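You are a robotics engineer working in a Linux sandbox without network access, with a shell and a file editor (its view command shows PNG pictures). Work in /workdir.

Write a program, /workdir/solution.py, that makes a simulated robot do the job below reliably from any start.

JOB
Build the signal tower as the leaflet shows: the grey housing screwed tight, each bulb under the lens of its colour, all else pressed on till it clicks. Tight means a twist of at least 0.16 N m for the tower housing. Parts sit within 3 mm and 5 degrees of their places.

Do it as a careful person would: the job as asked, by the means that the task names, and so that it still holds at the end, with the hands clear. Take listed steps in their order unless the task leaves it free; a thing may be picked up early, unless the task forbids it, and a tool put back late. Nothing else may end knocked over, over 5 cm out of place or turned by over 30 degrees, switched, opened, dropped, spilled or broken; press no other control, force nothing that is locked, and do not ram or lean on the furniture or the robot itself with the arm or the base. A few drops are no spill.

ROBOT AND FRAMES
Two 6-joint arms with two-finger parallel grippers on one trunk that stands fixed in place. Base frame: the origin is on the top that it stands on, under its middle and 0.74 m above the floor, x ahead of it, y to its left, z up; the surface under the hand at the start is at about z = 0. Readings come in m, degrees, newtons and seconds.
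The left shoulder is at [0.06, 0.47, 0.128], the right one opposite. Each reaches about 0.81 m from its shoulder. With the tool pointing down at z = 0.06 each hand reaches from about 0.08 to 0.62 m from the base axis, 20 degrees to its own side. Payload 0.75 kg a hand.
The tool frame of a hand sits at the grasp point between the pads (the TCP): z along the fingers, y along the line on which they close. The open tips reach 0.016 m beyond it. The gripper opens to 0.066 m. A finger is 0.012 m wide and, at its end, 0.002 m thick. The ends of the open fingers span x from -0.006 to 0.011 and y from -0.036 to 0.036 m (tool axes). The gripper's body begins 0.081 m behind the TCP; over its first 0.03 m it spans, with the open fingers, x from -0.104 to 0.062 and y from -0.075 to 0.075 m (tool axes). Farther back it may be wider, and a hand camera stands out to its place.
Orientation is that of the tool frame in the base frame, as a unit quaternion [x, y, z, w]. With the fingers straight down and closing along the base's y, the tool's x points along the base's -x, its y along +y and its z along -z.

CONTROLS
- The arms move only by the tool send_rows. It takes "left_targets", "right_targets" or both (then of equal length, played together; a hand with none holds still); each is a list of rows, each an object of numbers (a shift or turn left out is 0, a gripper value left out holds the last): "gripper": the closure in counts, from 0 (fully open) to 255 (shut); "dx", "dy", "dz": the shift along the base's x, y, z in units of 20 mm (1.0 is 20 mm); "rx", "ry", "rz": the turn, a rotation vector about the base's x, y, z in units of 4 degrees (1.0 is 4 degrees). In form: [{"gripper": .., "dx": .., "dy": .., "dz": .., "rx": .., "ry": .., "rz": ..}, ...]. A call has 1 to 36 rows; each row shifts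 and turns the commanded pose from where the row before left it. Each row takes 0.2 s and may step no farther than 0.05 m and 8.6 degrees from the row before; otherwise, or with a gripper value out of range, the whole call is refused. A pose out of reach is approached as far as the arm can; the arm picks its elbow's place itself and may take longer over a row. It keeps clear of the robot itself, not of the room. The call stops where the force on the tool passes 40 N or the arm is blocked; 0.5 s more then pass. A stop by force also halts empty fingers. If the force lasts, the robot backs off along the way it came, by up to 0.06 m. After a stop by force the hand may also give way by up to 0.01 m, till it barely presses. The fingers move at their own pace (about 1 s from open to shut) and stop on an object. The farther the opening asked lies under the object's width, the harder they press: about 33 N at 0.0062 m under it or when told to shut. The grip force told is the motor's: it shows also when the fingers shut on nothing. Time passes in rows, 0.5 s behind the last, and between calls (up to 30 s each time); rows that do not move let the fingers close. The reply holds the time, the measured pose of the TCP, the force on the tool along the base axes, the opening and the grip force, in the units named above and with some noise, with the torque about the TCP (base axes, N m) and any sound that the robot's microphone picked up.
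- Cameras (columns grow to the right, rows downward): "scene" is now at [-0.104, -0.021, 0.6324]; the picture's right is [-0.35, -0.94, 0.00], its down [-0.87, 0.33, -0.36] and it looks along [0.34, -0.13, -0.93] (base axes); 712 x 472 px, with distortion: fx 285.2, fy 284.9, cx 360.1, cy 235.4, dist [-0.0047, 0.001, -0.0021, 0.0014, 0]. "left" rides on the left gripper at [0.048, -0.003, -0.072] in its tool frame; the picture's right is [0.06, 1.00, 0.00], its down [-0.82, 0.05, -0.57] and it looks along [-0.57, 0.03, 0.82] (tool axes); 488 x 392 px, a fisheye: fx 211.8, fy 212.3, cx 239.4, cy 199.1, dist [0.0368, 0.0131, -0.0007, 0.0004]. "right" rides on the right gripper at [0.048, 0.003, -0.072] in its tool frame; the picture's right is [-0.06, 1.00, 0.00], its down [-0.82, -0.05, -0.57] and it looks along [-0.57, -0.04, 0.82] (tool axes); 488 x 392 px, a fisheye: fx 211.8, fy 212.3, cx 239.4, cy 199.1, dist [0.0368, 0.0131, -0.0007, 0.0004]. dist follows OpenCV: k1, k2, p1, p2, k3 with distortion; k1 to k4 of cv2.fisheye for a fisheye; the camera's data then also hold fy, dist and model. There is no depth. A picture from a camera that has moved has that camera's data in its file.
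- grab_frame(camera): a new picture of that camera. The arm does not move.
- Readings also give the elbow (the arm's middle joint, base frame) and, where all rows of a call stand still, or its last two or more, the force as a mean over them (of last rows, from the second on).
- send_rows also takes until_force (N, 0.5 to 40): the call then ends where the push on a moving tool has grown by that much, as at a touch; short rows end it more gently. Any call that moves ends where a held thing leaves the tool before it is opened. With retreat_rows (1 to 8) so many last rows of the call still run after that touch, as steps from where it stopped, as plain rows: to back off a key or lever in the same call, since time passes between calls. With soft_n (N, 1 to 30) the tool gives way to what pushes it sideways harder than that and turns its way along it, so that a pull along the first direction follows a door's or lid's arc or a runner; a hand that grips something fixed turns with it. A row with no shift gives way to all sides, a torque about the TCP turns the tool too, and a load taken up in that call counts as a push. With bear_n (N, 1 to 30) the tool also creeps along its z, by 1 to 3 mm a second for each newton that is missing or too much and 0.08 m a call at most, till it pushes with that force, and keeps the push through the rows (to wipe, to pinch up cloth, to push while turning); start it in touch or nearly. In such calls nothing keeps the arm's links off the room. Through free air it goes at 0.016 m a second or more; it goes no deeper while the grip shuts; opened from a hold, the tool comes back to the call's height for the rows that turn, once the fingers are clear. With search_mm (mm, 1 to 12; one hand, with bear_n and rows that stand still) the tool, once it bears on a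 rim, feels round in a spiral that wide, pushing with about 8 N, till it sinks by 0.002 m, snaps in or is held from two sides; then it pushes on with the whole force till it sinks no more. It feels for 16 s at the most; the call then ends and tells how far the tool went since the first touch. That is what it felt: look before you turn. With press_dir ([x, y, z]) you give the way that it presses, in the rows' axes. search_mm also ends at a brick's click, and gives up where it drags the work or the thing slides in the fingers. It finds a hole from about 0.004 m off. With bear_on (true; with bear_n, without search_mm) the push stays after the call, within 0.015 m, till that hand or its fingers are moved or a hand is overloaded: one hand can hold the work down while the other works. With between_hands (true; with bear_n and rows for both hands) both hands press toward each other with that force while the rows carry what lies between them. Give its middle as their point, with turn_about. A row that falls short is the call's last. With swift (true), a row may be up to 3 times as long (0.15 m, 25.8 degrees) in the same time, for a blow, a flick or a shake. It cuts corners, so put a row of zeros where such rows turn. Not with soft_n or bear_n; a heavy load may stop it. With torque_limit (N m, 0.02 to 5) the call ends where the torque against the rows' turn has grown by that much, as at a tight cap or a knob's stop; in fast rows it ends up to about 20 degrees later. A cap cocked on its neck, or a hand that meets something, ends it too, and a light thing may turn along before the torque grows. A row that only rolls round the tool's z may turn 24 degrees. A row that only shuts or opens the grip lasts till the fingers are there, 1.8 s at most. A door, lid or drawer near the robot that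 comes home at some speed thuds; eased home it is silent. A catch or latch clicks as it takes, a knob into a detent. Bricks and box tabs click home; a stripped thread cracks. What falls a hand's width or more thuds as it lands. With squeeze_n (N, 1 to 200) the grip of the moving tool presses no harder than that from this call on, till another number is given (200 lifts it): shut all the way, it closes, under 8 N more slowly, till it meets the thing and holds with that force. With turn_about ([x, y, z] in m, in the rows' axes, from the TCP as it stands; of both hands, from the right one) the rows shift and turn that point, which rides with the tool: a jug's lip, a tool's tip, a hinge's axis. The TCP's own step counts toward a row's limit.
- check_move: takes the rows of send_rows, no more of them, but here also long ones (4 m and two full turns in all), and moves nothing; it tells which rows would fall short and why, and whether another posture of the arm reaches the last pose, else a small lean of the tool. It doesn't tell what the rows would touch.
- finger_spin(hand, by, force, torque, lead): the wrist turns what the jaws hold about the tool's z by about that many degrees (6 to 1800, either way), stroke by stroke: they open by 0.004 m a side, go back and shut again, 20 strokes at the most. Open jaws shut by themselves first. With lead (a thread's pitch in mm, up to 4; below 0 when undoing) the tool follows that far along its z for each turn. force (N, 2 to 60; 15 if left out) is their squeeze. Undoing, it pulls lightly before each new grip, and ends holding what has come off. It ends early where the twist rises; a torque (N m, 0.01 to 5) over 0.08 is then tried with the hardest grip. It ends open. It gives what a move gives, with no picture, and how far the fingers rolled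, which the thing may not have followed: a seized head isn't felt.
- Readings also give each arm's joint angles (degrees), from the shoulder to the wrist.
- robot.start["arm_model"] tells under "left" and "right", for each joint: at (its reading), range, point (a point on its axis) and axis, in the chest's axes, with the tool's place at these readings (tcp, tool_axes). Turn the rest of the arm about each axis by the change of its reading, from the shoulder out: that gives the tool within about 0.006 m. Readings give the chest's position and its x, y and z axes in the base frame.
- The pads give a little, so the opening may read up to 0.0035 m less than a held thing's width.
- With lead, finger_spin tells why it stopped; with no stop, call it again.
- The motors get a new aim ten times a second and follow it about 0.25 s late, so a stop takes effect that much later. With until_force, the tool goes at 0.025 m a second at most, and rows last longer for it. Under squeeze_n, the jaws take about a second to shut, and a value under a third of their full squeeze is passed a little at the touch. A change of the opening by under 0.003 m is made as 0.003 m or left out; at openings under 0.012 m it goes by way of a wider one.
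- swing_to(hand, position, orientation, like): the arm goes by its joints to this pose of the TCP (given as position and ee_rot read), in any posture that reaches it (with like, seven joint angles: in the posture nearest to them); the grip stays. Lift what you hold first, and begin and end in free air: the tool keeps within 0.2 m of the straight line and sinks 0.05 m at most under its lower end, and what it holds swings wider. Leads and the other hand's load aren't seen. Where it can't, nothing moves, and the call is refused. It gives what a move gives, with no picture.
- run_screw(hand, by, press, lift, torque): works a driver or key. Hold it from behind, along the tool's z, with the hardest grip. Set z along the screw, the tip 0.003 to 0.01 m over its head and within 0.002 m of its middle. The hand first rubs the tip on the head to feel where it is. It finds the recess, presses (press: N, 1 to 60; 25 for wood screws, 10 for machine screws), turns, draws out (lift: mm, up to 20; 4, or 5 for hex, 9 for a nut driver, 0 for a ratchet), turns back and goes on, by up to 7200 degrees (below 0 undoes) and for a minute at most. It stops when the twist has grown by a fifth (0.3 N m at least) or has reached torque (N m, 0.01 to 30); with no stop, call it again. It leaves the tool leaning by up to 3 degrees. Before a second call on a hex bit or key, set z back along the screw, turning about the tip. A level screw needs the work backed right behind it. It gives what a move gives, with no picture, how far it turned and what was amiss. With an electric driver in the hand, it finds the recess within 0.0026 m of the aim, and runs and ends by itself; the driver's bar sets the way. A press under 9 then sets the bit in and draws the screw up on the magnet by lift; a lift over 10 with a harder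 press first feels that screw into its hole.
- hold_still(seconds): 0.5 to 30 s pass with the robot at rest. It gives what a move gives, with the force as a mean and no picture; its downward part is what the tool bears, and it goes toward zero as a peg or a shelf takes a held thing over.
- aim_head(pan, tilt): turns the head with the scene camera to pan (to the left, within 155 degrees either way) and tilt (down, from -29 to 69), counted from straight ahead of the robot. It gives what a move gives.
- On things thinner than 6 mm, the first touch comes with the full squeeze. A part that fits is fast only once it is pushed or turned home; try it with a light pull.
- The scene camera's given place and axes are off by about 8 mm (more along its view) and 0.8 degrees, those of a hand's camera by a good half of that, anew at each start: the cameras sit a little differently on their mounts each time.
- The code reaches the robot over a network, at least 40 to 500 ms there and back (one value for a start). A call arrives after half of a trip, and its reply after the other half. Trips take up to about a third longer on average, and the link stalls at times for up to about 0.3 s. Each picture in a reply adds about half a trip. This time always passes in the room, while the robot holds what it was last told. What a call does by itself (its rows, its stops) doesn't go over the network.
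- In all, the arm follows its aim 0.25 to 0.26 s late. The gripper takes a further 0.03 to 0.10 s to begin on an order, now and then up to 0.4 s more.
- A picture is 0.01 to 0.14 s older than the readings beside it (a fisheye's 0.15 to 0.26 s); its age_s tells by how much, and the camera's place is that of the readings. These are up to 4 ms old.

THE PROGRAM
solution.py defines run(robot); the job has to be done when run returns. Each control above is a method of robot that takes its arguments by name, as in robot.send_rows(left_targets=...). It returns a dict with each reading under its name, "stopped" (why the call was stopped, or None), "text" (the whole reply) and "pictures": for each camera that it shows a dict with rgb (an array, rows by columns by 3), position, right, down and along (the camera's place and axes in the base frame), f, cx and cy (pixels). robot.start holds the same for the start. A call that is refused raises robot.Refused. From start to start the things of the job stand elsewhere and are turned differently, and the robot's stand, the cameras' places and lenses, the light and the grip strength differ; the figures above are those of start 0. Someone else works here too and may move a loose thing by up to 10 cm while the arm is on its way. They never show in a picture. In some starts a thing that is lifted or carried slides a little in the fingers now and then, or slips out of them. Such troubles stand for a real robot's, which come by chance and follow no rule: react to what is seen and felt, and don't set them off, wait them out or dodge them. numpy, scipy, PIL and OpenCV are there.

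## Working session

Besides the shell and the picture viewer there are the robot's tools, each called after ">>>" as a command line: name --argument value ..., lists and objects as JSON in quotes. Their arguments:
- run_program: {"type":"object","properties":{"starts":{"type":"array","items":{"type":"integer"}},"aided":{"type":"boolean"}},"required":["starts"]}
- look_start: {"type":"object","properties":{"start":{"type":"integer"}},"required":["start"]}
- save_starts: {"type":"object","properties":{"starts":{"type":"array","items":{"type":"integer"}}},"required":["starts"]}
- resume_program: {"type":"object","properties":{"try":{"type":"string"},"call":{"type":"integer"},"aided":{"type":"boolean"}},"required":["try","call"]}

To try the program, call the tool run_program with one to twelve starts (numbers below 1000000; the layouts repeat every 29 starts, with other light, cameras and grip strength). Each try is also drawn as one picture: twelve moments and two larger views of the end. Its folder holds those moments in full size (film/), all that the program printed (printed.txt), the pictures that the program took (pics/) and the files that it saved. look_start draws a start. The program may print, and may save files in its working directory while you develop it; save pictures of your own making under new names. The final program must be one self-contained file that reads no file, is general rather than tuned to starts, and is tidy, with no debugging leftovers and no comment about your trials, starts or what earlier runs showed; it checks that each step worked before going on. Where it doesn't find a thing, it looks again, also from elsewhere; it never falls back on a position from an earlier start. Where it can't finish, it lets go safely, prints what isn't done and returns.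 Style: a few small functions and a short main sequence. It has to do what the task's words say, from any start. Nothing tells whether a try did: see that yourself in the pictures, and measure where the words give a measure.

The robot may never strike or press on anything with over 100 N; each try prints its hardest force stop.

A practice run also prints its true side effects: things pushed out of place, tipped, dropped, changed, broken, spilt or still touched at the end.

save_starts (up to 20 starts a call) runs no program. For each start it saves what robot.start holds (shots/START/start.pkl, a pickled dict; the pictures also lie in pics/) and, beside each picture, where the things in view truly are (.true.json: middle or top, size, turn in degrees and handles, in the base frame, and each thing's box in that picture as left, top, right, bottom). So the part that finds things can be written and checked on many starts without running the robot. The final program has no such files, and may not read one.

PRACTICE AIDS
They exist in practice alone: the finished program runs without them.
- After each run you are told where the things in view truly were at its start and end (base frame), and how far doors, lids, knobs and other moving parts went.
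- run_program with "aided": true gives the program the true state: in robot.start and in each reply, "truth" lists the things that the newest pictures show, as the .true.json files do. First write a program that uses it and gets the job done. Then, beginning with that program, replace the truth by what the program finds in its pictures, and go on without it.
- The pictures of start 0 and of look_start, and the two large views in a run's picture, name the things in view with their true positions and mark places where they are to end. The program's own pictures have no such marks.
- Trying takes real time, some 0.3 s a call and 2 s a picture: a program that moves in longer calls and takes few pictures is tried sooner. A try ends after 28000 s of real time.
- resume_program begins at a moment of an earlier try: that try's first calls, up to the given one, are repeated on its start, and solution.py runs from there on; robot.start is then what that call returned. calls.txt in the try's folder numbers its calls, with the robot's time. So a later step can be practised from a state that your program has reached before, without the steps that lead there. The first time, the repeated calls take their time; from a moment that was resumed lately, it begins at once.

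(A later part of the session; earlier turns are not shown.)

```bash
cd /workdir; cat src/b_vision.py src/c_kinematics.py
```

```text
# ---------------------------------------------------------------- pictures

# Outline of one finger as its camera sees it (tool axes, y from the pad): outer edge, tip, inner.
FINGER_EDGE = np.array([[17.2, 21.9, -31], [8, 0.6, 16.2], [-1.5, -0.1, 14.5],
                        [-26.7, 6.9, -54]]) * MM
FINGER_ROOT = np.array([[-30, 12, -75], [30, 45, -72], [34, 27, -42], [24, 26, -31]]) * MM

Edges = namedtuple("Edges", "points pixels normals contrast colours", defaults=(None, None))


def camera_pose(picture):
    axes = np.array([picture["right"], picture["down"], picture["along"]]).T
    return Pose(picture["position"], Rotation.from_matrix(axes).as_matrix())


def finger_points(points, side, opening):
    return points * [1, side, 1] + [0, side * opening / 2, 0]


def tint(rgb):
    """A colour in terms that count its hue for more than its brightness."""
    grey = np.mean(rgb, axis=-1, keepdims=True)
    return np.concatenate([(rgb - grey) / (grey + 0.3), 0.3 * grey], axis=-1)


class View:
    """A picture, with colours relative to the table top, and the pose of its camera."""

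    def __init__(self, picture, pose):
        self.pose = pose
        self.focal = np.array([picture["f"], picture["fy"]])
        self.centre = np.array([picture["cx"], picture["cy"]])
        self.dist = np.array(picture["dist"], float)
        self.fisheye = picture["model"] == "fisheye"
        rgb = picture["rgb"].astype(np.float32)
        self.hidden = np.ones(rgb.shape[:2], np.uint8)
        self.hidden[4:-4, 4:-4] = 0
        if self.fisheye:
            rows, columns = np.indices(self.hidden.shape)
            self.hidden[np.hypot(columns - self.centre[0], rows - self.centre[1]) > 235] = 1
        self.image = cv2.GaussianBlur(rgb / self.table_colour(rgb), (0, 0), 0.6)

    def table_colour(self, rgb):
        pixels = grid(np.arange(8, rgb.shape[1], 8.0), np.arange(8, rgb.shape[0], 8.0))
        spots = self.on_plane(pixels, 0)
        colours = self.sample(pixels[None], rgb)[0]
        good = (spots[:, 0] > -0.05) & (spots[:, 0] < 0.45) & (abs(spots[:, 1]) < 0.55)
        good &= self.shows(pixels) & (colours[:, 1] > 90)
        good &= np.ptp(colours, axis=1) < 0.3 * colours[:, 1]
        return np.median(colours[good] if good.sum() > 20 else colours, axis=0) + 1

    def project(self, points):
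        x, y, z = np.moveaxis((points - self.pose.p) @ self.pose.R, -1, 0)
        k = self.dist
        if self.fisheye:
            r = np.hypot(x, y) + 1e-12
            angle = np.arctan2(r, z)
            gain = angle * np.polyval([k[3], k[2], k[1], k[0], 1], angle ** 2) / r
            return np.stack([x * gain, y * gain], -1) * self.focal + self.centre
        x, y = x / np.maximum(z, 0.01), y / np.maximum(z, 0.01)
        rr = x * x + y * y
        gain = np.polyval([k[4], k[1], k[0], 1], rr)
        u = x * gain + 2 * k[2] * x * y + k[3] * (rr + 2 * x * x)
        v = y * gain + 2 * k[3] * x * y + k[2] * (rr + 2 * y * y)
        return np.stack([u, v], -1) * self.focal + self.centre

    def rays(self, pixels):
        flat = ((np.reshape(pixels, (-1, 1, 2)) - self.centre) / self.focal).astype(float)
        undistort = cv2.fisheye.undistortPoints if self.fisheye else cv2.undistortPoints
        flat = undistort(flat, np.eye(3), self.dist).reshape(-1, 2)
        return unit(np.c_[flat, np.ones(len(flat))]) @ self.pose.R.T

    def on_plane(self, pixels, height):
        rays = self.rays(pixels)
        return self.pose.p + rays * (self.pose.p[2] - height) / np.maximum(-rays[:, 2:], 1e-3)

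    def sample(self, pixels, image=None):
        pixels = np.clip(pixels, -1000, 3000).astype(np.float32)
        return cv2.remap(self.image if image is None else image, pixels[..., 0], pixels[..., 1],
                         cv2.INTER_LINEAR, borderMode=cv2.BORDER_REPLICATE)

    def shows(self, pixels):
        return self.sample(pixels[None], self.hidden)[0] == 0

    def hide_fingers(self, tool, opening):
        corners = np.vstack([FINGER_EDGE, FINGER_ROOT, FINGER_EDGE[:1]])
        ring = np.vstack([np.linspace(a, b, 8) for a, b in zip(corners, corners[1:])])
        for side in (-1, 1):
            pixels = self.project(tool @ finger_points(ring, side, opening))
            polygon = [np.round(pixels).astype(np.int32)]
            cv2.fillPoly(self.hidden, polygon, 1)
            cv2.polylines(self.hidden, polygon, True, 1, 7)
        self.hidden[int(self.project(tool @ [-0.03, 0, -0.06])[1]):] = 1

    @cached_property
    def nearest_colour(self):
        known = tint(np.float32(list(COLOURS.values())))
        return (tint(self.image) @ known.T - (known ** 2).sum(1) / 2).argmax(-1)

    def mask_of(self, *colours):
        """The pixels that are nearest to one of these colours."""
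        mask = np.isin(self.nearest_colour, [list(COLOURS).index(c) for c in colours])
        return (mask & (self.hidden == 0)).astype(np.uint8)


def contour(solid, eye, spacing):
    """Points and tangents on the lines that may bound a solid as seen from eye."""
    middle = np.array([solid.x, solid.y, solid.low], float)
    angles = np.linspace(0, 2 * np.pi, max(12, int(6.3 * solid.radius / spacing)), endpoint=False)
    sight = eye - middle
    if solid.low == solid.high:
        first = unit(np.cross(sight, [0.3, 0.5, 0.1]))
        out = np.c_[np.cos(angles), np.sin(angles)] @ [first, np.cross(unit(sight), first)]
        slant = solid.radius / np.linalg.norm(sight)
        points = middle + solid.radius * (out * np.sqrt(1 - slant ** 2) + unit(sight) * slant)
        return points, np.cross(unit(sight), out)
    out = np.c_[np.cos(angles), np.sin(angles), 0 * angles]
    length = solid.high - solid.low
    levels = [0, length] if length > 1 else [length]
    points = [middle + solid.radius * out + UP * level for level in levels]
    tangents = [np.cross(UP, out)] * len(levels)
    if length > 1 and np.hypot(*sight[:2]) > 1.05 * solid.radius:
        levels = np.linspace(0, length, int(length / spacing) + 3)[1:-1, None]
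        for side in (-1, 1):
            a = bearing(sight) + side * np.arccos(solid.radius / np.hypot(*sight[:2]))
            points.append(middle + solid.radius * np.array([np.cos(a), np.sin(a), 0]) + UP * levels)
            tangents.append(UP + 0 * levels)
    return np.vstack(points), np.vstack(tangents)


def depth_of_hit(solid, eye, rays):
    """How far each ray goes from eye till it meets the solid."""
    start = eye - [solid.x, solid.y, solid.low]
    ball = solid.low == solid.high
    axes = slice(0, 3 if ball else 2)
    a = (rays[:, axes] ** 2).sum(1) + 1e-12
    b = rays[:, axes] @ start[axes]
    square = b * b - a * (start[axes] @ start[axes] - solid.radius ** 2)
    enter, leave = (-b - np.sqrt(abs(square))) / a, (-b + np.sqrt(abs(square))) / a
    if not ball:
        ends = (np.array([[0], [solid.high - solid.low]]) - start[2]) / (rays[:, 2] + 1e-12)
        enter, leave = np.maximum(enter, ends.min(0)), np.minimum(leave, ends.max(0))
    return np.where((square > 0) & (enter < leave) & (enter > 0), enter, np.inf)


def in_line(eye, name, pose, other, where):
    """Whether the other part may hide this one, or show behind it."""
    def cone(thing, at):
        sight = middle_of(thing, at) - eye
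        size = np.hypot(radius_of(thing), height_of(thing) / 2)
        return unit(sight), np.arcsin(min(1, size / np.linalg.norm(sight)))
    (a, width), (b, other_width) = cone(name, pose), cone(other, where)
    return a @ b > np.cos(width + other_width)


def outline(view, name, pose, others=(), spacing=4):
    """The plain edges that a part should show among others (name, pose), and their share in view."""
    eye = view.pose.p
    pixel = np.linalg.norm(middle_of(name, pose) - eye) / view.focal[0]
    pieces = [contour(s, pose.inv @ eye / MM, spacing * pixel / MM) for s in SHAPES[name]]
    owner = np.repeat(np.arange(len(pieces)), [len(p) for p, _ in pieces])
    points = pose @ (np.vstack([p for p, _ in pieces]) * MM)
    across = unit(np.cross(np.vstack([t for _, t in pieces]) @ pose.R.T, points - eye))
    asides = np.array([0.3 * MM, -0.3 * MM, 1.9 * pixel, -1.9 * pixel])
    rays = unit((points + across * asides[:, None, None]).reshape(-1, 3) - eye)
    depths, colours = [], []
    for thing, where in [(name, pose), *(o for o in others if in_line(eye, name, pose, *o))]:
        for solid in SHAPES[thing]:
            depths.append(depth_of_hit(solid, where.inv @ eye / MM, rays @ where.R) * MM)
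            colours.append(COLOURS[solid.colour])
    depths = np.array(depths + [np.full(len(rays), 9.0)])
    hit, depth = depths.argmin(0).reshape(4, -1), depths.min(0).reshape(4, -1)
    shades = np.array(colours + [COLOURS["table"]])[hit]
    flip, index = (hit[0] == owner).astype(int), np.arange(len(points))
    contrast = shades[1 - flip, index] - shades[flip, index]
    good = (hit[1 - flip, index] == owner) & (np.linalg.norm(contrast, axis=1) > 0.155)
    good &= depth[flip, index] > np.linalg.norm(points - eye, axis=1) - 4 * MM
    good &= (abs(shades[:2] - shades[2:]) < 0.2).all((0, 2))
    pixels = view.project(points)
    normals = unit(view.project(points + across * (1 - 2 * flip[:, None]) * 1e-4) - pixels)
    shown = good & view.shows(pixels)
    edges = Edges(*(a[shown] for a in (points, pixels, normals, contrast, shades[1 - flip, index])))
    return edges, shown.sum() / (good.sum() + 1)


def finger_outline(view, tool, opening):
    points, outward = [], []
    for side in (-1, 1):
        corners = tool @ finger_points(FINGER_EDGE, side, opening)
        for k, shares in enumerate([np.linspace(0.1, 0.95, 14), [0.3, 0.5, 0.7],
                                    np.linspace(0.04, 0.6, 14)]):
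            along = corners[k + 1] - corners[k]
            points.append(corners[k] + np.outer(shares, along))
            outward.append(side * unit(np.cross(points[-1] - view.pose.p, along)))
    points, outward = np.vstack(points), np.vstack(outward)
    pixels = view.project(points)
    contrast = np.tile(np.subtract(COLOURS["black"], COLOURS["table"]), (len(points), 1))
    return Edges(points, pixels, unit(view.project(points + outward * 1e-4) - pixels), contrast)


def contrast_filter(contrast):
    """Weights that turn a change of colour into the share of the expected one; hue counts most."""
    weights = contrast - 0.75 * contrast.mean(1, keepdims=True)
    return weights / (weights * contrast).sum(1, keepdims=True)


def match(view, edges, pixels, reach=1.5):
    """How well the picture shows the edges at each set of pixels (points by sets by 2), up to 1."""
    aside = edges.normals[:, None] * reach
    change = view.sample(pixels - aside) - view.sample(pixels + aside)
    share = np.einsum("psc,pc->ps", change, contrast_filter(edges.contrast))
    return np.clip(share / 0.5, -0.3, 1).mean(0)


def colour_match(view, edges):
    """The share of the edges that have about the right colour on their inner side."""
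    seen = view.sample((edges.pixels - 2 * edges.normals)[None])[0]
    return np.mean(np.linalg.norm(tint(seen) - tint(edges.colours), axis=1) < 0.3)


def search(view, name, pose, span, others=(), scales=(1,)):
    """The best score and pose of a part within span pixels of where pose shows it."""
    steps = np.arange(-span, span + 0.1, 1.5 if view.fisheye else 1.0)
    shifts = grid(steps, steps)
    best = (0.0, pose)
    sight = middle_of(name, pose) - view.pose.p
    for scale in scales:
        trial = pose.moved(sight * (scale - 1))
        edges, shown = outline(view, name, trial, others, 5 if view.fisheye else 2.5)
        if shown < 0.35 or len(edges.points) < 10:
            continue
        scores = match(view, edges, edges.pixels[:, None] + shifts)
        if scores.max() > best[0]:
            ray = view.rays(view.project(view.pose.p + sight) + shifts[scores.argmax()])[0]
            best = (scores.max(), pose.moved(ray * np.linalg.norm(sight) * scale - sight))
    return best


def measure(view, edges, reach):
    """How far along its normal each edge really lies, in pixels, and how clear it is."""
    def peak(values, index):
        before, at, after = (values[np.arange(len(index)), index + k] for k in (-1, 0, 1))
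        bend = np.minimum(before - 2 * at + after, -1e-9)
        return np.clip(0.25 * (before - after) / bend, -0.3, 0.3), at

    def profile(steps):
        return view.sample(edges.pixels[:, None] + edges.normals[:, None] * steps[..., None])

    steps = np.arange(-reach - 1.5, reach + 1.6, 0.5)
    shade = np.einsum("psc,pc->ps", profile(steps[None]), contrast_filter(edges.contrast))
    drop, steps = shade[:, :-4] - shade[:, 4:], steps[2:-2]
    inner = drop[:, 1:-1]
    merit = np.sqrt(np.clip(inner, 0, 1)) * np.exp(-0.5 * (steps[1:-1] / reach) ** 2)
    merit *= (inner >= drop[:, 2:]) & (inner > drop[:, :-2])
    index = merit.argmax(1) + 1
    rest, strength = peak(drop, index)
    offsets = steps[index] + rest
    clear = np.clip((strength - 0.08) / 0.2, 0, 1) * (merit.max(1) > 0)
    if reach <= 2:
        steps = np.arange(-2, 2.1, 0.5)
        colours = profile(offsets[:, None] + steps)
        change = np.linalg.norm(colours[:, 2:] - colours[:, :-2], axis=2)
        index = change[:, 1:-1].argmax(1) + 1
        offsets = offsets + steps[index + 1] + peak(change, index)[0]
    return offsets, clear


def sensitivity(view, edges):
    """Pixels that each edge moves along its normal for a shift and a turn about the origin."""
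    slope = np.stack([((view.project(edges.points + e * 1e-5) - edges.pixels) * edges.normals).sum(1)
                      for e in np.eye(3)], 1) / 1e-5
    return np.c_[slope, np.cross(edges.points, slope)]




# ---------------------------------------------------------------- the arms' build

SHOULDERS = {"left": np.array([0.06, 0.47, 0.128]), "right": np.array([0.06, -0.47, 0.128])}
JOINT_AXES = np.eye(3)[[2, 1, 1, 0, 1, 0]]
LINKS = np.array([[0, 0, 0], [60, 0, 300], [200, 0, 0], [100, 0, 0], [105, 0, 0], [95, 0, 0]]) * MM
TOOL_AXES = np.array([[0, 0, 1.0], [0, 1, 0], [-1, 0, 0]])
JOINT_LIMITS = np.array([[-120, -70, 24, -135, 18, -167], [120, 66, 150, 135, 119, 167]]) * DEG
OPEN = 0.066

# Balls (x, y, z, radius; tool axes) that fill one finger, with y from its pad, and half the hand.
FINGER_BALLS = np.array([[3, 1, 11, 4], [2, 3, 0, 7], [0, 7, -14, 11], [0, 11, -31, 15],
                         [0, 16, -52, 21], [18, 20, -70, 17], [-18, 20, -70, 17]]) * MM
HAND_BALLS = np.array([[0, 52, -92, 23], [0, 20, -100, 30], [48, 0, -78, 16], [40, 0, -100, 22],
                       [-50, 0, -105, 22], [-83, 6, -103, 22], [0, 12, -135, 33],
                       [0, 0, -170, 36], [0, 0, -205, 42]]) * MM


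def turns(vectors):
    flat = Rotation.from_rotvec(np.reshape(vectors, (-1, 3))).as_matrix()
    return flat.reshape(np.shape(vectors) + (3,))


def chain(hand, angles):
    """The tool's pose and each joint's axis and place, for one set of angles or for many."""
    steps = turns((angles - [0, 0, np.pi / 2, 0, 0, 0])[..., None] * JOINT_AXES)
    R, p = np.eye(3), SHOULDERS[hand] + 0 * angles[..., :3]
    axes, places = [], []
    for joint in range(6):
        R = R @ steps[..., joint, :, :]
        axes.append(R @ JOINT_AXES[joint])
        places.append(p)
        p = p + R @ LINKS[joint]
    return Pose(p, R @ TOOL_AXES), np.stack(axes, -2), np.stack(places, -2)


def angles_for(hand, tool):
    """The joint angles for one tool pose or for many; out of reach, the arm is stretched."""
    x, y, z = np.moveaxis(tool.p - 0.2 * tool.R[..., 2] - SHOULDERS[hand], -1, 0)
    upper, fore, crank = np.hypot(0.06, 0.3), 0.3, np.arctan2(0.06, 0.3)
    bend = np.arccos(np.clip((x * x + y * y + z * z - upper ** 2 - fore ** 2) / (2 * upper * fore), -1, 1))
    waist = np.arctan2(y, x)
    lean = np.arctan2(np.hypot(x, y), z) - np.arctan2(fore * np.sin(bend), upper + fore * np.cos(bend))
    forearm = turns(waist[..., None] * UP) @ turns((lean + bend - np.pi / 2)[..., None] * [0, 1, 0])
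    M = np.swapaxes(forearm, -1, -2) @ tool.R @ TOOL_AXES.T
    return np.stack([waist, lean - crank, bend + crank, np.arctan2(M[..., 1, 0], -M[..., 2, 0]),
                     np.arccos(np.clip(M[..., 0, 0], -1, 1)),
                     np.arctan2(M[..., 0, 1], M[..., 0, 2])], -1)


def joint_room(angles):
    return np.minimum(angles - JOINT_LIMITS[0], JOINT_LIMITS[1] - angles).min(-1)


def joint_lag(hand, angles):
    """How far each joint rests short of its aim for its weight, and by friction either way."""
    reach = apart(chain(hand, angles)[2][4], SHOULDERS[hand])
    return (np.array([0, 0.1 - 3.0 * reach, -0.35, 0, 0, 0]) * DEG,
            np.array([0.2, 0.3 + 2.05 * reach, 0.43, 0.25, 0.35, 0.3]) * DEG)


def tool_reading(reply, hand):
    return Pose(reply[hand + "_position"], Rotation.from_quat(reply[hand + "_ee_rot"]).as_matrix())


def arm_balls(hand, angles, opening=OPEN, load=()):
    """Centres (postures by balls by 3) and radii of balls that fill the arm and its load."""
    half = np.vstack([FINGER_BALLS + [0, opening / 2, 0, 0], HAND_BALLS])
    balls = np.vstack([half, half[half[:, 1] > 0] * [1, -1, 1, 1], *load])
    tool, _, places = chain(hand, np.atleast_2d(angles))
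    centres = tool.p[:, None] + balls[:, :3] @ np.swapaxes(tool.R, -1, -2)
    shares = np.linspace(0, 0.8, 5)[:, None]
    links = [places[:, [a]] + shares * (places[:, [b]] - places[:, [a]]) for a, b in ((2, 4), (2, 1))]
    return np.concatenate([centres, *links], 1), np.r_[balls[:, 3], np.full(10, 0.048)]


def gap_to(posts, centres, radii):
    """The least gap between balls and posts (x, y, radius, low, high), for each posture."""
    x, y, z = np.moveaxis(centres[..., None].astype(np.float32), -2, 0)
    px, py, radius, low, high = posts.T.astype(np.float32)
    side = np.sqrt((x - px) ** 2 + (y - py) ** 2) - radius
    above = np.maximum(z - high, low - z)
    gap = np.sqrt(np.maximum(side, 0) ** 2 + np.maximum(above, 0) ** 2)
    return (gap.min(-1) - radii).min(-1)
```

```bash
cd /workdir; cat src/d_map.py src/e_survey.py
```

```text
# ---------------------------------------------------------------- where everything is

def twists(pivot, R):
    """Turns a shift and a turn about pivot, given in the axes R, into those about the origin."""
    return np.block([[R, np.cross(pivot, R.T).T], [np.zeros((3, 3)), R]])


def flat_spread(shift, rotation=0.0):
    return [shift, shift, 0, 0, 0, rotation]


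class Map:
    """One Kalman filter for the joints' errors, the cameras' mounts and the parts' poses.

    Each has a slot of six numbers. A held part's pose is kept in the frame of its tool."""

    JOINT_SPREAD = np.array([1.2, 1.2, 1.2, 3, 3, 3]) * DEG
    DRIFT_SPREAD = np.array([0.15, 0.2, 0.2, 0.35, 0.35, 0.35]) * DEG

    def __init__(self, start):
        names = [*SHAPES, "scene", *SHOULDERS, *(h + k for h in SHOULDERS for k in (" joints", " drift"))]
        self.slots = {name: slice(6 * k, 6 * k + 6) for k, name in enumerate(names)}
        self.state, self.cover = np.zeros(6 * len(names)), np.zeros((6 * len(names),) * 2)
        self.rest, self.holder, self.angles, self.looked_at = {}, {}, {}, {}
        self.reset("scene", [0.008, 0.008, 0.012] + [DEG] * 3, Pose())
        for hand in SHOULDERS:
            tool = tool_reading(start, hand)
            self.angles[hand] = self.looked_at[hand] = angles_for(hand, tool)
            self.reset(hand, [0.005] * 3 + [0.005] * 3, tool.inv @ camera_pose(start["pictures"][hand]))
            self.reset(hand + " joints", self.JOINT_SPREAD)
            self.reset(hand + " drift", self.DRIFT_SPREAD)

    def reset(self, name, spread, pose=None):
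        slot = self.slots[name]
        self.state[slot] = self.cover[slot] = self.cover[:, slot] = 0
        self.rest[name] = pose
        self.loosen(name, spread)

    def loosen(self, name, spread):
        self.cover[self.slots[name], self.slots[name]] += np.diag(np.square(spread))

    def put(self, name, pose, spread, holder=None):
        self.reset(name, spread, pose)
        self.holder[name] = holder

    def put_on_base(self, name, height, spread):
        """The part shares the base's place, and what is unsure about it."""
        self.put(name, Pose([*self.pose("base").p[:2], height]), np.zeros(6))
        own, base = (np.arange(2) + self.slots[n].start for n in (name, "base"))
        self.cover[own] = self.cover[base]
        self.cover[:, own] = self.cover[:, base]
        self.loosen(name, spread)

    def forget(self, name):
        self.holder.pop(name, None)

    def local(self, name):
        return self.rest[name].moved(*self.state[self.slots[name]].reshape(2, 3))

    def joint_error(self, hand):
        return self.state[self.slots[hand + " joints"]] + self.state[self.slots[hand + " drift"]]

    def true_angles(self, hand):
        return self.angles[hand] + self.joint_error(hand)

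    def tool(self, hand):
        return chain(hand, self.true_angles(hand))[0]

    def pose(self, name):
        return self.tool(self.holder[name]) @ self.local(name) if self.holder[name] else self.local(name)

    def parts(self, *but):
        return [(name, self.pose(name)) for name in self.holder if name not in but]

    def view(self, camera, picture, opening=OPEN):
        if camera == "scene":
            self.head = camera_pose(picture)
            return View(picture, self.camera_pose(camera))
        self.angles[camera] = angles_for(camera, camera_pose(picture) @ self.rest[camera].inv)
        self.let_drift(camera)
        view = View(picture, self.camera_pose(camera))
        view.hide_fingers(self.tool(camera), opening)
        return view

    def carrier(self, camera):
        return self.head if camera == "scene" else self.tool(camera)

    def camera_pose(self, camera):
        return self.carrier(camera) @ self.local(camera)

    def let_drift(self, hand):
        """What a picture told about the joints holds the less, the farther they have moved."""
        kept = np.exp(-0.05 - np.linalg.norm(self.angles[hand] - self.looked_at[hand]))
        slot = self.slots[hand + " drift"]
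        self.state[slot] *= kept
        self.cover[slot] *= kept
        self.cover[:, slot] *= kept
        self.loosen(hand + " drift", self.DRIFT_SPREAD * np.sqrt(1 - kept ** 2))
        self.looked_at[hand] = self.angles[hand]

    def slopes(self, camera, view, name, edges):
        """Pixels that the edges of a part, or of the fingers, move for each number of the state."""
        moves = sensitivity(view, edges)
        slopes = np.zeros((len(moves), len(self.state)))
        axes = self.carrier(camera).R
        slopes[:, self.slots[camera]] = -moves @ twists(view.pose.p, axes)
        rides = name == "fingers" or self.holder[name]
        if name != "fingers":
            slopes[:, self.slots[name]] = moves @ twists(self.pose(name).p, axes if rides else np.eye(3))
        if camera != "scene" and not rides:
            _, axes, places = chain(camera, self.true_angles(camera))
            for kind in (" joints", " drift"):
                slopes[:, self.slots[camera + kind]] = -moves @ np.c_[np.cross(places, axes), axes].T
        return slopes

    def correct(self, state, cover, slopes, offsets, weights):
        """Joins an earlier state with offsets measured from the present one."""
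        weighted = slopes.T * weights
        self.cover = np.linalg.solve(np.eye(len(state)) + cover @ weighted @ slopes, cover)
        self.cover = (self.cover + self.cover.T) / 2
        self.state = state + self.cover @ weighted @ (offsets + slopes @ (self.state - state))

    def lock_on(self, camera, view, name):
        """Looks for a part as far as it may be off, and moves the state to what is found."""
        pose, others = self.pose(name), self.parts(name)
        middle = np.tile(middle_of(name, pose), (2, 1))
        pixels = view.project(middle)
        slopes = self.slopes(camera, view, name, Edges(middle, pixels, np.eye(2)))
        span = min(60, 3 * np.sqrt(np.diag(slopes @ self.cover @ slopes.T).max()) + 2)
        score, pose = search(view, name, pose, span, others, (0.93, 1, 1.07) if span > 15 else (1,))
        if span > 8 and score > 0.3:
            score, pose = search(view, name, pose, 4, others, (0.96, 1, 1.04))
        if score < 0.5:
            return False
        offsets = view.project(middle_of(name, pose)) - pixels[0]
        self.correct(self.state, self.cover, slopes, offsets, np.full(2, 0.5))
        view.pose = self.camera_pose(camera)
        return True

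    def edges_of(self, camera, view, name):
        if name == "fingers":
            return finger_outline(view, self.tool(camera), OPEN)
        return outline(view, name, self.pose(name), self.parts(name), 4 if view.fisheye else 2)[0]

    def fit(self, camera, view, names, state, cover):
        """Fits the edges of the named things; gives how well each then matches."""
        for reach in (4, 3, 2, 2):
            slopes, offsets, weights, scores = [], [], [], {}
            for name in names:
                edges = self.edges_of(camera, view, name)
                if len(edges.points) < 5:
                    scores[name] = 0
                    continue
                offset, clear = measure(view, edges, reach)
                slopes.append(self.slopes(camera, view, name, edges))
                offsets.append(offset)
                weights.append(clear / (1 + (3 * offset / reach) ** 2) * 100 / max(15, len(offset)))
                scores[name] = match(view, edges, edges.pixels[:, None])[0]
            if slopes:
                self.correct(state, cover, np.vstack(slopes), np.hstack(offsets), np.hstack(weights))
                view.pose = self.camera_pose(camera)
        return scores

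    def observe(self, camera, view, fingers=False):
        """Learns from a picture; gives the names of the things that it shows where expected."""
        def rank(name):
            return "lens" not in name, np.linalg.norm(self.pose(name).p - view.pose.p)

        state, cover = self.state.copy(), self.cover.copy()
        names = [name for name in sorted(self.holder, key=rank)
                 if self.holder[name] in (None, camera) and (camera == "scene" or rank(name)[1] < 0.42)]
        names = [name for name in names if self.lock_on(camera, view, name)] + ["fingers"] * fingers
        while names:
            scores = self.fit(camera, view, names, state, cover)
            if min(scores.values()) >= 0.5:
                return scores
            names.remove(min(scores, key=scores.get))
        self.state, self.cover = state, cover
        view.pose = self.camera_pose(camera)
        return {}

    def find_mount(self, hand, picture):
        """Finds where the camera really sits, from the open fingers in its picture."""
        state, cover = self.state.copy(), self.cover.copy()
        view, tool = View(picture, self.camera_pose(hand)), self.tool(hand)
        edges = finger_outline(view, tool, OPEN)
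        shifts = grid(*[np.arange(-16, 16.1, 1.6) * MM] * 3)
        scores = match(view, edges, view.project(edges.points[:, None] - shifts @ tool.R.T), 2.5)
        self.state[self.slots[hand]][:3] += shifts[scores.argmax()]
        view.pose = self.camera_pose(hand)
        return self.fit(hand, view, ["fingers"], state, cover)["fingers"]


# ---------------------------------------------------------------- finding things

Leaflet = namedtuple("Leaflet", "middle along back half_width")
KEY_COLOURS = {"base": ("black", "grey"), "housing": ("black", "grey"), "buzzer": ("black", "grey"),
               "cover": ("white", "ivory"), "yellow bulb": ("yellow", "brass", "wood")}


def largest_patch(mask, closing):
    mask = cv2.morphologyEx(mask, cv2.MORPH_CLOSE, np.ones((closing, closing), np.uint8))
    count, labels, stats, _ = cv2.connectedComponentsWithStats(mask)
    return labels == 1 + stats[1:, cv2.CC_STAT_AREA].argmax() if count > 1 else mask > 0


def find_leaflet(view):
    """The line on which the leaflet's lower edge stands, or None."""
    rows, columns = np.indices(view.hidden.shape)
    coarse = view.on_plane(np.c_[columns[::4, ::4].ravel(), rows[::4, ::4].ravel()], 0)
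    ahead = ((coarse[:, 0] > 0.25) & (abs(coarse[:, 1]) < 0.8)).reshape(rows[::4, ::4].shape)
    patch = largest_patch(view.mask_of("white", "ivory") * ahead[rows // 4, columns // 4], 3)
    if patch.sum() < 1500:
        return None
    used = np.flatnonzero(patch.any(0))
    foot = view.on_plane(np.c_[used, (rows * patch).max(0)[used]], 0)[:, :2]
    best = np.zeros(1, bool), None
    for angle in np.arange(-40, 40.1) * DEG:
        back = np.array([np.cos(angle), np.sin(angle)])
        near = abs((foot @ back)[:, None] - foot @ back) < 0.005
        best = max(best, (near[near.sum(1).argmax()], back), key=lambda b: b[0].sum())
    foot, back = foot[best[0]], best[1]
    along = np.array([-back[1], back[0]])
    ends = (foot @ along).min(), (foot @ along).max()
    middle = back * np.median(foot @ back) + along * np.mean(ends)
    return Leaflet(middle, along, back, 0.21 + max(0, 0.42 - np.ptp(ends)) / 2)


def leaflet_posts(leaflet):
    sideways = np.linspace(-1, 1, 13) * (leaflet.half_width - 0.02)
    return [[*(leaflet.middle + leaflet.along * s + leaflet.back * (0.035 + 0.5 * z)), 0.04, 0, z + 0.055]
            for s in sideways for z in np.arange(5) * 0.055]


def find_block(view):
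    """Posts that fill the wooden block; none if it does not show."""
    mask = cv2.morphologyEx(view.mask_of("wood"), cv2.MORPH_OPEN, np.ones((3, 3), np.uint8))
    if len(rows):
        spots = view.on_plane(np.c_[columns, rows], 0.016)
        mask[rows, columns] = (spots[:, 0] < 0.6) & (abs(spots[:, 1]) < 0.6)
    rows, columns = np.nonzero(largest_patch(mask, 5))
    if len(rows) < 150:
        return []
    spots = view.on_plane(np.c_[columns, rows], 0.016)[:, :2]
    along = np.linalg.eigh(np.cov(spots.T))[1][:, 1]
    return [[*(spots.mean(0) + along * s), 0.025, 0, 0.017] for s in np.linspace(-0.052, 0.052, 5)]


def robot_posts():
    """The mast, which leans back, and the arms' feet."""
    posts = [[0, 0, 0.046, 0, 0.02], [0, 0, 0.04, 0, 0.12]]
    posts += [[-0.3 * (z - 0.1), 0, 0.032, z, z + 0.06] for z in np.arange(0.1, 0.6, 0.06)]
    for x, y, _ in SHOULDERS.values():
        posts += [[x, y, 0.108, 0, 0.02], [x, y, 0.085, 0, 0.17], [x - 0.13, y, 0.07, 0, 0.08]]
    return posts


def rest_poses(name, spot, fallen):
    """How a part may rest over a spot on the table."""
    if name == "base":
        return [standing(spot).moved(0, UP * a) for a in np.arange(0, 120, 20) * DEG]
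    sides = [lying(name, spot, a) for a in np.arange(0, 360, 24) * DEG]
    if is_bulb(name):
        return sides
    return [standing(spot)] + ([upside_down(name, spot)] + sides) * fallen


def likely_pixels(view, name, tile):
    """A grid over the patches that have the part's colour and about its size."""
    def opened(mask, width):
        size = max(1, int(width * view.focal[0] / view.pose.p[2]))
        return cv2.morphologyEx(mask, cv2.MORPH_OPEN, np.ones((size, size), np.uint8))
    mask = view.mask_of(*KEY_COLOURS.get(name, name.split()[:1]))
    least, most = (0.004, 0.016) if name == "base" or is_bulb(name) else (0.008, 0.075)
    mask = cv2.dilate(opened(mask - opened(mask, most + 0.01 * is_bulb(name)), least), np.ones((tile, tile)))
    pixels = grid(np.arange(0, mask.shape[1], tile), np.arange(0, mask.shape[0], tile))
    return pixels[mask[pixels[:, 1], pixels[:, 0]] > 0]


def hunt(view, name, others, leaflet, fallen=False, around=None):
    """The best score and pose of a part on the table, anywhere in the view or around a place."""
    tile = 10 if is_bulb(name) else 20
    pixels = likely_pixels(view, name, tile)
    if not len(pixels):
        return 0, None
    height = 0.008 if name == "base" else min(height_of(name) / 2, radius_of(name))
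    spots = view.on_plane(pixels, height)
    free = (spots[:, 0] > -0.2) & (spots[:, 0] < 0.68) & (abs(spots[:, 1]) < 0.7)
    if around is not None:
        free &= apart(spots.T, around) < 0.14
    if leaflet:
        offset = spots[:, :2] - leaflet.middle
        free &= (offset @ leaflet.back < 0) | (abs(offset @ leaflet.along) > leaflet.half_width + 0.15)
    taken = [(middle_of(n, p), radius_of(n)) for n, p in others]
    for place, radius in taken + [(post, post[2]) for post in robot_posts() if post[3] == 0]:
        free &= apart(spots.T, place) > radius
    trials = [search(view, name, pose, tile / 2 + 1 + 4 * (name == "base"))
              for spot in spots[free] for pose in rest_poses(name, spot, fallen)]
    best = 0, None
    for score, pose in sorted(trials, key=lambda trial: -trial[0])[:8]:
        score, pose = search(view, name, on_table(view, name, pose), 2, others)
        if score > best[0] and all(apart(middle_of(name, pose), place) > radius + radius_of(name) / 2
                                   for place, radius in taken):
            score *= min(1, colour_match(view, outline(view, name, pose, others)[0]) / 0.7)
            best = max(best, (score, on_table(view, name, pose)), key=lambda trial: trial[0])
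    return best


def on_table(view, name, pose):
    """Slides a part along the line of sight till it rests on the table."""
    middle = middle_of(name, pose)
    height = height_of(name) / 2 if abs(pose.axis[2]) > 0.7 else radius_of(name)
    return pose.moved(view.on_plane(view.project(middle), height)[0] - middle)
```

```bash
cd /workdir; cat src/f_plan.py src/g_arm.py; cat dev/t_plan.py dev/load.py dev/mont.py
```

```text
# ---------------------------------------------------------------- planning

GRIP = np.array([3, 0, 11]) * MM
FINGER_TIP = np.array([[8, 0, 16.2], [-1.5, 0, 15.5]]) * MM
GRIP_HEIGHTS = {"housing": 0.028, "lens": 0.025, "buzzer": 0.015, "cover": 0.0095, "bulb": 0.019}
SLANTS = np.array([0, 15, -15, 30, -30, 45, -45, 52, -52, 58, -58, 70, -70, 90, -90, 128, -128, 180])
AZIMUTHS = turns(np.arange(0, 360, 15)[:, None] * DEG * UP)
HOVER = 0.075

Option = namedtuple("Option", "cost tool")
Plan = namedtuple("Plan", "cost hand slant take leave stage")


def kind_of(name):
    return name.split()[-1]


def opening_for(name):
    return min(OPEN, 2 * radius_of(name) + 0.024)


def grip_pose(name, slant):
    """A part in the tool frame, its axis slanted from the fingers by so many degrees."""
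    R = turn([0, np.pi - slant * DEG, 0])
    middle = GRIP * [0.2, 1, 1] if name == "housing" and slant == 0 else GRIP
    return Pose(middle - R[:, 2] * GRIP_HEIGHTS[kind_of(name)], R)


def off_table(tool):
    """Raises a tool pose till the fingertips clear the table."""
    return tool.moved(UP * max(0, 0.0015 - (tool @ FINGER_TIP)[:, 2].min()))


def part_post(name, pose):
    middle, upright = middle_of(name, pose), abs(pose.axis[2]) > 0.9
    radius = radius_of(name) if upright else np.hypot(radius_of(name), height_of(name) / 2)
    if name == "base":
        return [*middle[:2], 0.03, 0, height_of(name)]
    return [*middle[:2], radius, 0, middle[2] + (height_of(name) / 2 if upright else radius_of(name))]


def lift_over_seat(name):
    """How far over its seat a part is clear of the tower, and of a bulb on it."""
    return 0.052 if kind_of(name) == "lens" else 0.03


def look_shift(name, R, slant):
    """From the seat to where the camera sees the tower past the part in the hand."""
    back = -unit(R[..., 0] * [1, 1, 0]) * np.clip(0.055 + 0.0009 * np.asarray(slant), 0.01, 0.055)[..., None]
    return back + UP * lift_over_seat(name)


def clearance(hand, angles, posts, opening, load=()):
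    centres, radii = arm_balls(hand, angles, opening, load)
    low, high = centres.min((0, 1)) - 0.1, centres.max((0, 1)) + 0.1
    near = (posts[:, :2] + posts[:, 2:3] > low[:2]).all(1) & (posts[:, :2] - posts[:, 2:3] < high[:2]).all(1)
    over_table = (centres[..., 2] - radii)[:, radii > 0.012].min(1)
    return np.minimum(gap_to(posts[near], centres, radii), over_table + 0.01)


def awkwardness(hand, tools, shifts, posts, opening):
    """A cost for each tool pose with its shifted stations; infinite where one is out of bounds."""
    angles = np.array([angles_for(hand, Pose(tools.p + shift, tools.R)) for shift in shifts])
    room = joint_room(angles).min(0)
    usable = (room > 0) & (np.ptp(angles, axis=0).max(-1) < 70 * DEG)
    gap = np.zeros(len(room))
    if usable.any():
        gaps = clearance(hand, angles[:, usable].reshape(-1, 6), posts, opening)
        gap[usable] = gaps.reshape(len(shifts), -1).min(0)
    cost = 3 * np.clip(1 - gap / 0.03, 0, 1) ** 2 + np.clip(1 - room / (15 * DEG), 0, 1) ** 2
    cost += 0.1 * abs(angles[0][:, [3, 5]]).sum(-1)
    return np.where(usable & (gap > 0.003), cost, np.inf), angles[0]


def options(hand, name, pose, posts, on_tower=False, near=None):
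    """For each slant, the best tool pose in which this hand holds the part at pose."""
    grips = [grip_pose(name, slant).inv for slant in SLANTS]
    R = np.concatenate([pose.R @ AZIMUTHS @ grip.R for grip in grips])
    p = np.concatenate([pose.p + pose.R @ AZIMUTHS @ grip.p for grip in grips])
    fit = (R[:, 2, 2] < -0.5) & (abs(R[:, 2, 1]) < 0.1)
    tools, slants = Pose(p[fit], R[fit]), np.repeat(SLANTS, len(AZIMUTHS))[fit]
    if not fit.any():
        return {}
    shifts = [0, UP * HOVER]
    if on_tower:
        shifts = [0, UP * lift_over_seat(name), look_shift(name, tools.R, slants)]
    cost, angles = awkwardness(hand, tools, shifts, posts, opening_for(name))
    cost += 0.6 * (1 - tools.R[:, 2, 2] ** 2)
    if near is not None:
        cost += 0.1 * abs(angles - near).max(-1)
    order = [k for k in np.argsort(-cost) if np.isfinite(cost[k])]
    return {slants[k]: Option(cost[k], Pose(tools.p[k], tools.R[k])) for k in order}


def screw_sector(hand, tool, posts):
    """The widest range of the last joint in which the hand turns freely at this pose."""
    angles = np.tile(angles_for(hand, tool), (67, 1))
    angles[:, 5] = np.linspace(-165, 165, 67) * DEG
    free = (clearance(hand, angles, posts, OPEN) > 0.006) & (joint_room(angles) > 0)
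    edges = np.flatnonzero(np.diff(np.r_[0, free, 0])).reshape(-1, 2)
    first, last = max(edges, key=np.ptp, default=(0, 1))
    return angles[first], angles[last - 1]


def screw_options(hand, seat, posts):
    """The housing is held straight, at the start of the longest stroke."""
    first, last = screw_sector(hand, seat @ grip_pose("housing", 0).inv, posts)
    tool, stroke = chain(hand, first)[0], last[5] - first[5]
    shifts = [0, UP * lift_over_seat("housing")]
    cost = awkwardness(hand, Pose([tool.p], [tool.R]), shifts, posts, OPEN)[0][0]
    if stroke < 40 * DEG or not np.isfinite(cost):
        return {}
    return {0: Option(min(cost, 1) + 2 * max(0, np.pi / stroke - 1), tool)}


def best_pair(takes, leaves, stage=None):
    """The cheapest hand and slant that serve at both ends; each is a dict of options by hand."""
    plans = [Plan(take.cost + leaves[hand][slant].cost, hand, slant, take.tool, leaves[hand][slant].tool, stage)
             for hand in takes for slant, take in takes[hand].items() if slant in leaves[hand]]
    return min(plans, key=lambda plan: plan.cost, default=Plan(np.inf, *[None] * 5))


def free_spots(posts, count):
    """Spots well apart from each other and from all things, where a part may be put down."""
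    spots = grid(np.arange(0.14, 0.43, 0.02), np.arange(-0.34, 0.35, 0.02), [0.01])
    gaps = gap_to(posts, spots[:, None], 0)
    merit = np.minimum(gaps, 0.11) - 0.1 * abs(spots[:, 1])
    chosen = []
    for k in np.argsort(-merit):
        if gaps[k] > 0.05 and all(apart(spots[k], spot) > 0.07 for spot in chosen):
            chosen.append(spots[k])
    return chosen[:count]


def plan_move(name, pose, seat, posts, off_tower, angles):
    """How to bring a part to its seat: at once, or by way of a better pose on the table."""
    takes = {hand: options(hand, name, pose, posts[hand], near=angles[hand]) for hand in posts}
    seats = {hand: screw_options(hand, seat, off_tower[hand]) if name == "housing"
             else options(hand, name, seat, off_tower[hand], True) for hand in posts}
    best = best_pair(takes, seats)
    for spot in free_spots(posts["left"], 10):
        stages = [standing(spot)]
        if is_bulb(name) or pose.axis[2] < -0.7:
            stages = [lying(name, spot, heading) for heading in np.arange(0, 360, 30) * DEG]
        for stage in stages:
            if best.cost < 3.2:
                return best
            there = {hand: options(hand, name, stage, posts[hand]) for hand in posts}
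            first = best_pair(takes, there, stage)
            cost = first.cost + best_pair(there, seats).cost + 1.5
            best = min(best, first._replace(cost=cost), key=lambda plan: plan.cost)
    return best


def between(corners, step):
    legs = [np.linspace(a, b, int(abs(b - a).max() / step) + 2) for a, b in zip(corners, corners[1:])]
    return np.vstack(legs)


def route(hand, start, goal, posts, opening, load):
    """Corners of a clear way through the joints' space, or None."""
    def gap(corners):
        return clearance(hand, between(corners, 4 * DEG), posts, opening, load).min()

    needed = min(0.03, gap([start, start]), gap([goal, goal])) - 0.004
    if gap([start, goal]) > needed:
        return [goal]
    random, ways = np.random.default_rng(0), []
    for size in np.linspace(0.3, 1.6, 400):
        shares = np.sort(random.uniform(-0.2, 1.2, (2, 1)), axis=0).clip(0, 1)
        detour = (random.normal(size=(2, 6)) * [8, 6, 12, 10, 12, 10] - [0, 16, 0, 0, 0, 0]) * DEG * size
        vias = np.clip(start + shares * (goal - start) + detour, *JOINT_LIMITS)
        if gap([vias[0], vias[0]]) > needed and gap([start, *vias, goal]) > needed:
            ways.append([*vias, goal])
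            if len(ways) == 3:
                break
    return min(ways, key=lambda way: len(between([start, *way], DEG)), default=None)


# ---------------------------------------------------------------- moving an arm

ROW_KEYS = ("dx", "dy", "dz", "rx", "ry", "rz")
ROW_UNITS = np.array([0.02] * 3 + [4 * DEG] * 3)


def rows_for(step, most=8.4 * DEG):
    count = int(max(np.linalg.norm(step[:3]) / 0.048, np.linalg.norm(step[3:]) / most)) + 1
    return [dict(zip(ROW_KEYS, (step / count / ROW_UNITS).tolist())) for _ in range(count)]


def paced(hand, start, goal):
    """Joint angles from start to goal, a row apart, slower at both ends."""
    fine = np.linspace(start, goal, 40)
    tools = chain(hand, fine)[0]
    turned = Rotation.from_matrix(tools.R[1:] @ np.swapaxes(tools.R[:-1], 1, 2)).magnitude()
    rows = np.maximum(np.linalg.norm(np.diff(tools.p, axis=0), axis=1) / 0.034, turned / (7.8 * DEG))
    rows = np.r_[0, np.cumsum(rows + 1e-9)]
    marks = [rows[-1]]
    if rows[-1] > 1.2:
        marks = [*np.linspace(0.5, rows[-1] - 0.6, int(rows[-1] - 1.1) + 2), rows[-1] - 0.15, rows[-1]]
    elif rows[-1] > 0.15:
        marks = [0.75 * rows[-1], rows[-1]]
    return start + np.interp(marks, rows, np.linspace(0, 1, 40))[:, None] * (goal - start)


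class Arm:
    """Drives one arm to true poses, making up for the map's joint errors, its sag and friction."""

    def __init__(self, robot, world, hand):
        self.robot, self.world, self.hand, self.reply = robot, world, hand, robot.start
        self.trim = np.zeros((2, 6))
        self.sounds = ""
        self.resync()

    def reading(self, name):
        return np.array(self.reply[f"{self.hand}_{name}"])

    @property
    def tool(self):
        return self.world.tool(self.hand)

    @property
    def angles(self):
        return self.world.true_angles(self.hand)

    @property
    def opening(self):
        return float(self.reading("gripper_width"))

    def resync(self):
        angles = self.world.angles[self.hand]
        self.command = chain(self.hand, angles + joint_lag(self.hand, angles)[0])[0]

    def send(self, rows, **options):
        """Plays rows; gives why they were stopped, if they were."""
        for first in range(0, len(rows), 36):
            self.reply = self.robot.send_rows(**{self.hand + "_targets": rows[first:first + 36]}, **options)
            self.world.angles[self.hand] = angles_for(self.hand, tool_reading(self.reply, self.hand))
            self.sounds += self.reply["text"]
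            if self.reply["stopped"]:
                self.resync()
                return self.reply["stopped"]
        return None

    def rows_to(self, aims):
        """Rows that carry the command through the given joint aims."""
        rows = []
        for aim in aims:
            pose = chain(self.hand, aim - self.world.joint_error(self.hand))[0]
            rows += rows_for(self.command.step_to(pose))
            self.command = pose
        return rows

    def aim(self, angles, way):
        """The aim that brings the joints to these angles, each moving that way (-1 to 1)."""
        sag, friction = joint_lag(self.hand, angles)
        return angles + sag + way * (friction + np.where(way > 0, *self.trim))

    def follow(self, corners, opening=None):
        """Moves through corners in free air and leaves the joints at ease."""
        aims, at = [], self.angles
        for corner in corners:
            way = np.clip((corner - at) / (0.05 * DEG), -1, 1)
            aims += [self.aim(angles, way) for angles in paced(self.hand, at, corner)]
            at = corner
        rows = self.rows_to([*aims, aims[-1], self.aim(at, np.zeros(6))])
        if opening is not None:
            rows[0]["gripper"] = 255 * (1 - opening / OPEN)
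        stopped = self.send(rows)
        short = at - self.angles
        if stopped or abs(short).max() > 2.5 * DEG:
            self.resync()
            raise Trouble(stopped or f"the {self.hand} arm fell short")
        for side, moved in enumerate([way == 1, way == -1]):
            self.trim[side] = np.clip(self.trim[side] + 0.5 * moved * way * short, -0.3 * DEG, 0.3 * DEG)

    def move(self, tool, opening=None):
        self.follow([angles_for(self.hand, tool)], opening)

    def settle(self, tool, within=0.6 * MM):
        for _ in range(4):
            self.move(tool)
            miss = self.tool.step_to(tool)
            if np.linalg.norm(miss[:3]) < within and np.linalg.norm(miss[3:]) < 0.6 * DEG:
                return

    def rise(self, height, opening=None):
        self.move(self.tool.moved(UP * height), opening)

    def grip(self, opening, squeeze=200):
        return self.send([{"gripper": 255 * (1 - opening / OPEN)}], squeeze_n=squeeze)
import sys; sys.path.insert(0,'dev'); from load import *
import numpy as np,time,os
g=load('[a-f]_*.py'); globals().update(g)
ORDER=["green lens","yellow lens","red lens","housing","buzzer","cover","base","green bulb","yellow bulb","red bulb"]
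def tname(n): return 'tower '+n if n in('housing','buzzer','cover') else n
def layout(s):
    st=pickle.load(open(f'shots/{s}/start.pkl','rb')); m=Map(st); v=m.view('scene',st['pictures']['scene']); T={}
    for c in ('left','right','scene'): T.update({t['name']:t for t in json.load(open(f'shots/{s}/pics/000_{c}.true.json'))['things']})
    L=find_leaflet(v); found=[]
    for n in ORDER:
        sc,p=hunt(v,n,found,L)
        if sc>0.6: found.append((n,p))
    F=dict(found); off=np.median([T[tname(n)]['centre'][:2]-middle_of(n,p)[:2] for n,p in found if tname(n) in T],axis=0)
    P={'base':standing(F['base'].p[:2]+off)}
    for n in ORDER:
        if tname(n) in T:
            t=T[tname(n)]
            P[n]=lying(n,t['centre'],bearing(F[n].axis) if n in F else 0) if is_bulb(n) else standing(t['centre'])
    t=T.get('signal tower leaflet'); fixed=robot_posts()+[[b[0]+off[0],b[1]+off[1],*b[2:]] for b in find_block(v)]
    if t:
        a=(t['yaw']+90)*DEG; back=np.array([np.cos(a),np.sin(a)]); fixed+=leaflet_posts(Leaflet(np.array(t['centre'][:2])-back*0.096,np.array([-back[1],back[0]]),back,0.21))
    return {n:(p.p,p.R) for n,p in P.items()},fixed
if not os.path.exists('dev/layouts.pkl'): pickle.dump([layout(s) for s in range(29)],open('dev/layouts.pkl','wb'))
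LAY=pickle.load(open('dev/layouts.pkl','rb'))
SEATS={"housing":22,"green bulb":60.3,"green lens":62,"yellow bulb":100.3,"yellow lens":102,"red bulb":140.3,"red lens":142,"buzzer":182,"cover":208}
PARK=np.array([0,-25,110,0,95,0])*DEG
for s in eval(sys.argv[1]):
    P,fixed=LAY[s]; P={n:Pose(*v) for n,v in P.items()}; tower=['base']; out=[]; t0=time.time()
    fixed=robot_posts()+fixed[len(fixed)-70:] if len(fixed)>70 else fixed
    for n,z in SEATS.items():
        seat=Pose([*P['base'].p[:2],z*MM])
        for k in range(3):
            if n not in P: out.append(n+' ?'); break
            posts=np.array(fixed+[part_post(a,p) for a,p in P.items() if a!=n]); off=np.array(fixed+[part_post(a,p) for a,p in P.items() if a!=n and a not in tower])
            pl=plan_move(n,P[n],seat,{h:posts for h in SHOULDERS},{h:off for h in SHOULDERS},{h:PARK for h in SHOULDERS})
            if not np.isfinite(pl.cost): out.append('**%s FAIL**'%n); break
            out.append('%s%d%s%s'%(pl.hand[0],pl.slant,'(%.0f)'%pl.cost if pl.cost>3.2 and not pl.stage else '','>' if pl.stage else ''))
            if not pl.stage: break
            P[n]=pl.stage
        P[n]=seat; tower.append(n)
    print(s,np.round(P['base'].p[:2],2),' '.join(out).replace('> ','>'),'%.0fs'%(time.time()-t0))
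import glob,sys,pickle,json
def load(pattern='[a-z]_*.py'):
    src=''.join(open(f).read() for f in sorted(glob.glob('/workdir/src/'+pattern)))
    open('/tmp/_all.py','w').write(src); g={}; exec(compile(src,'/tmp/_all.py','exec'),g); return g
def draw(view,edges_list,size=None,sc=2,box=None):
    import cv2,numpy as np
    im=(255*np.clip(view.image[:,:,::-1]*.62,0,1)**.8).astype('uint8')
    im[view.hidden>0]=im[view.hidden>0]//2+np.array([60,0,0],'uint8')
    if size:
        uv=np.vstack([e.pixels for e in edges_list]); c=(uv.max(0)+uv.min(0))/2; sc=size/((uv.max(0)-uv.min(0)).max()*1.25)
        M=np.array([[sc,0,size/2-c[0]*sc],[0,sc,size/2-c[1]*sc]]); out=(size,size)
    else:
        box=box or (0,0,im.shape[1],im.shape[0]); M=np.array([[sc,0,-box[0]*sc],[0,sc,-box[1]*sc]],float); out=(int((box[2]-box[0])*sc),int((box[3]-box[1])*sc))
    im=cv2.warpAffine(im,M,out,flags=cv2.INTER_CUBIC)
    for e in edges_list:
        for u in e.pixels@M[:,:2].T+M[:,2]: cv2.circle(im,(int(round(u[0])),int(round(u[1]))),1,(255,0,255),-1)
    return im
import pickle,cv2,numpy as np,sys
def mont(ims,cols,path='v/a.png',scale=1):
    h=max(i.shape[0] for i in ims); w=max(i.shape[1] for i in ims)
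    ims=[cv2.copyMakeBorder(i,0,h-i.shape[0],0,w-i.shape[1],cv2.BORDER_CONSTANT) for i in ims]
    while len(ims)%cols: ims.append(ims[0]*0)
    m=np.vstack([np.hstack(ims[i:i+cols]) for i in range(0,len(ims),cols)])
    cv2.imwrite(path,cv2.resize(m,None,fx=scale,fy=scale,interpolation=cv2.INTER_CUBIC if scale>1 else cv2.INTER_AREA))
if __name__=='__main__':
    L=pickle.load(open(sys.argv[1]+'/log.pkl','rb'))
    idx=eval(sys.argv[2]); cols=int(sys.argv[3]); sc=float(sys.argv[4]); crop=eval(sys.argv[5]) if len(sys.argv)>5 else None
    ims=[]
    for i in idx:
        if i>=len(L): break
        im=L[i]['pic']['rgb'][:,:,::-1].copy()
        if crop: im=im[crop[1]:crop[3],crop[0]:crop[2]].copy()
        im=cv2.resize(im,None,fx=sc,fy=sc,interpolation=cv2.INTER_CUBIC if sc>1 else cv2.INTER_AREA)
        cv2.putText(im,f"{i} {L[i]['tag']}",(3,14),0,0.45,(0,255,255),1); ims.append(im)
    mont(ims,cols)
```

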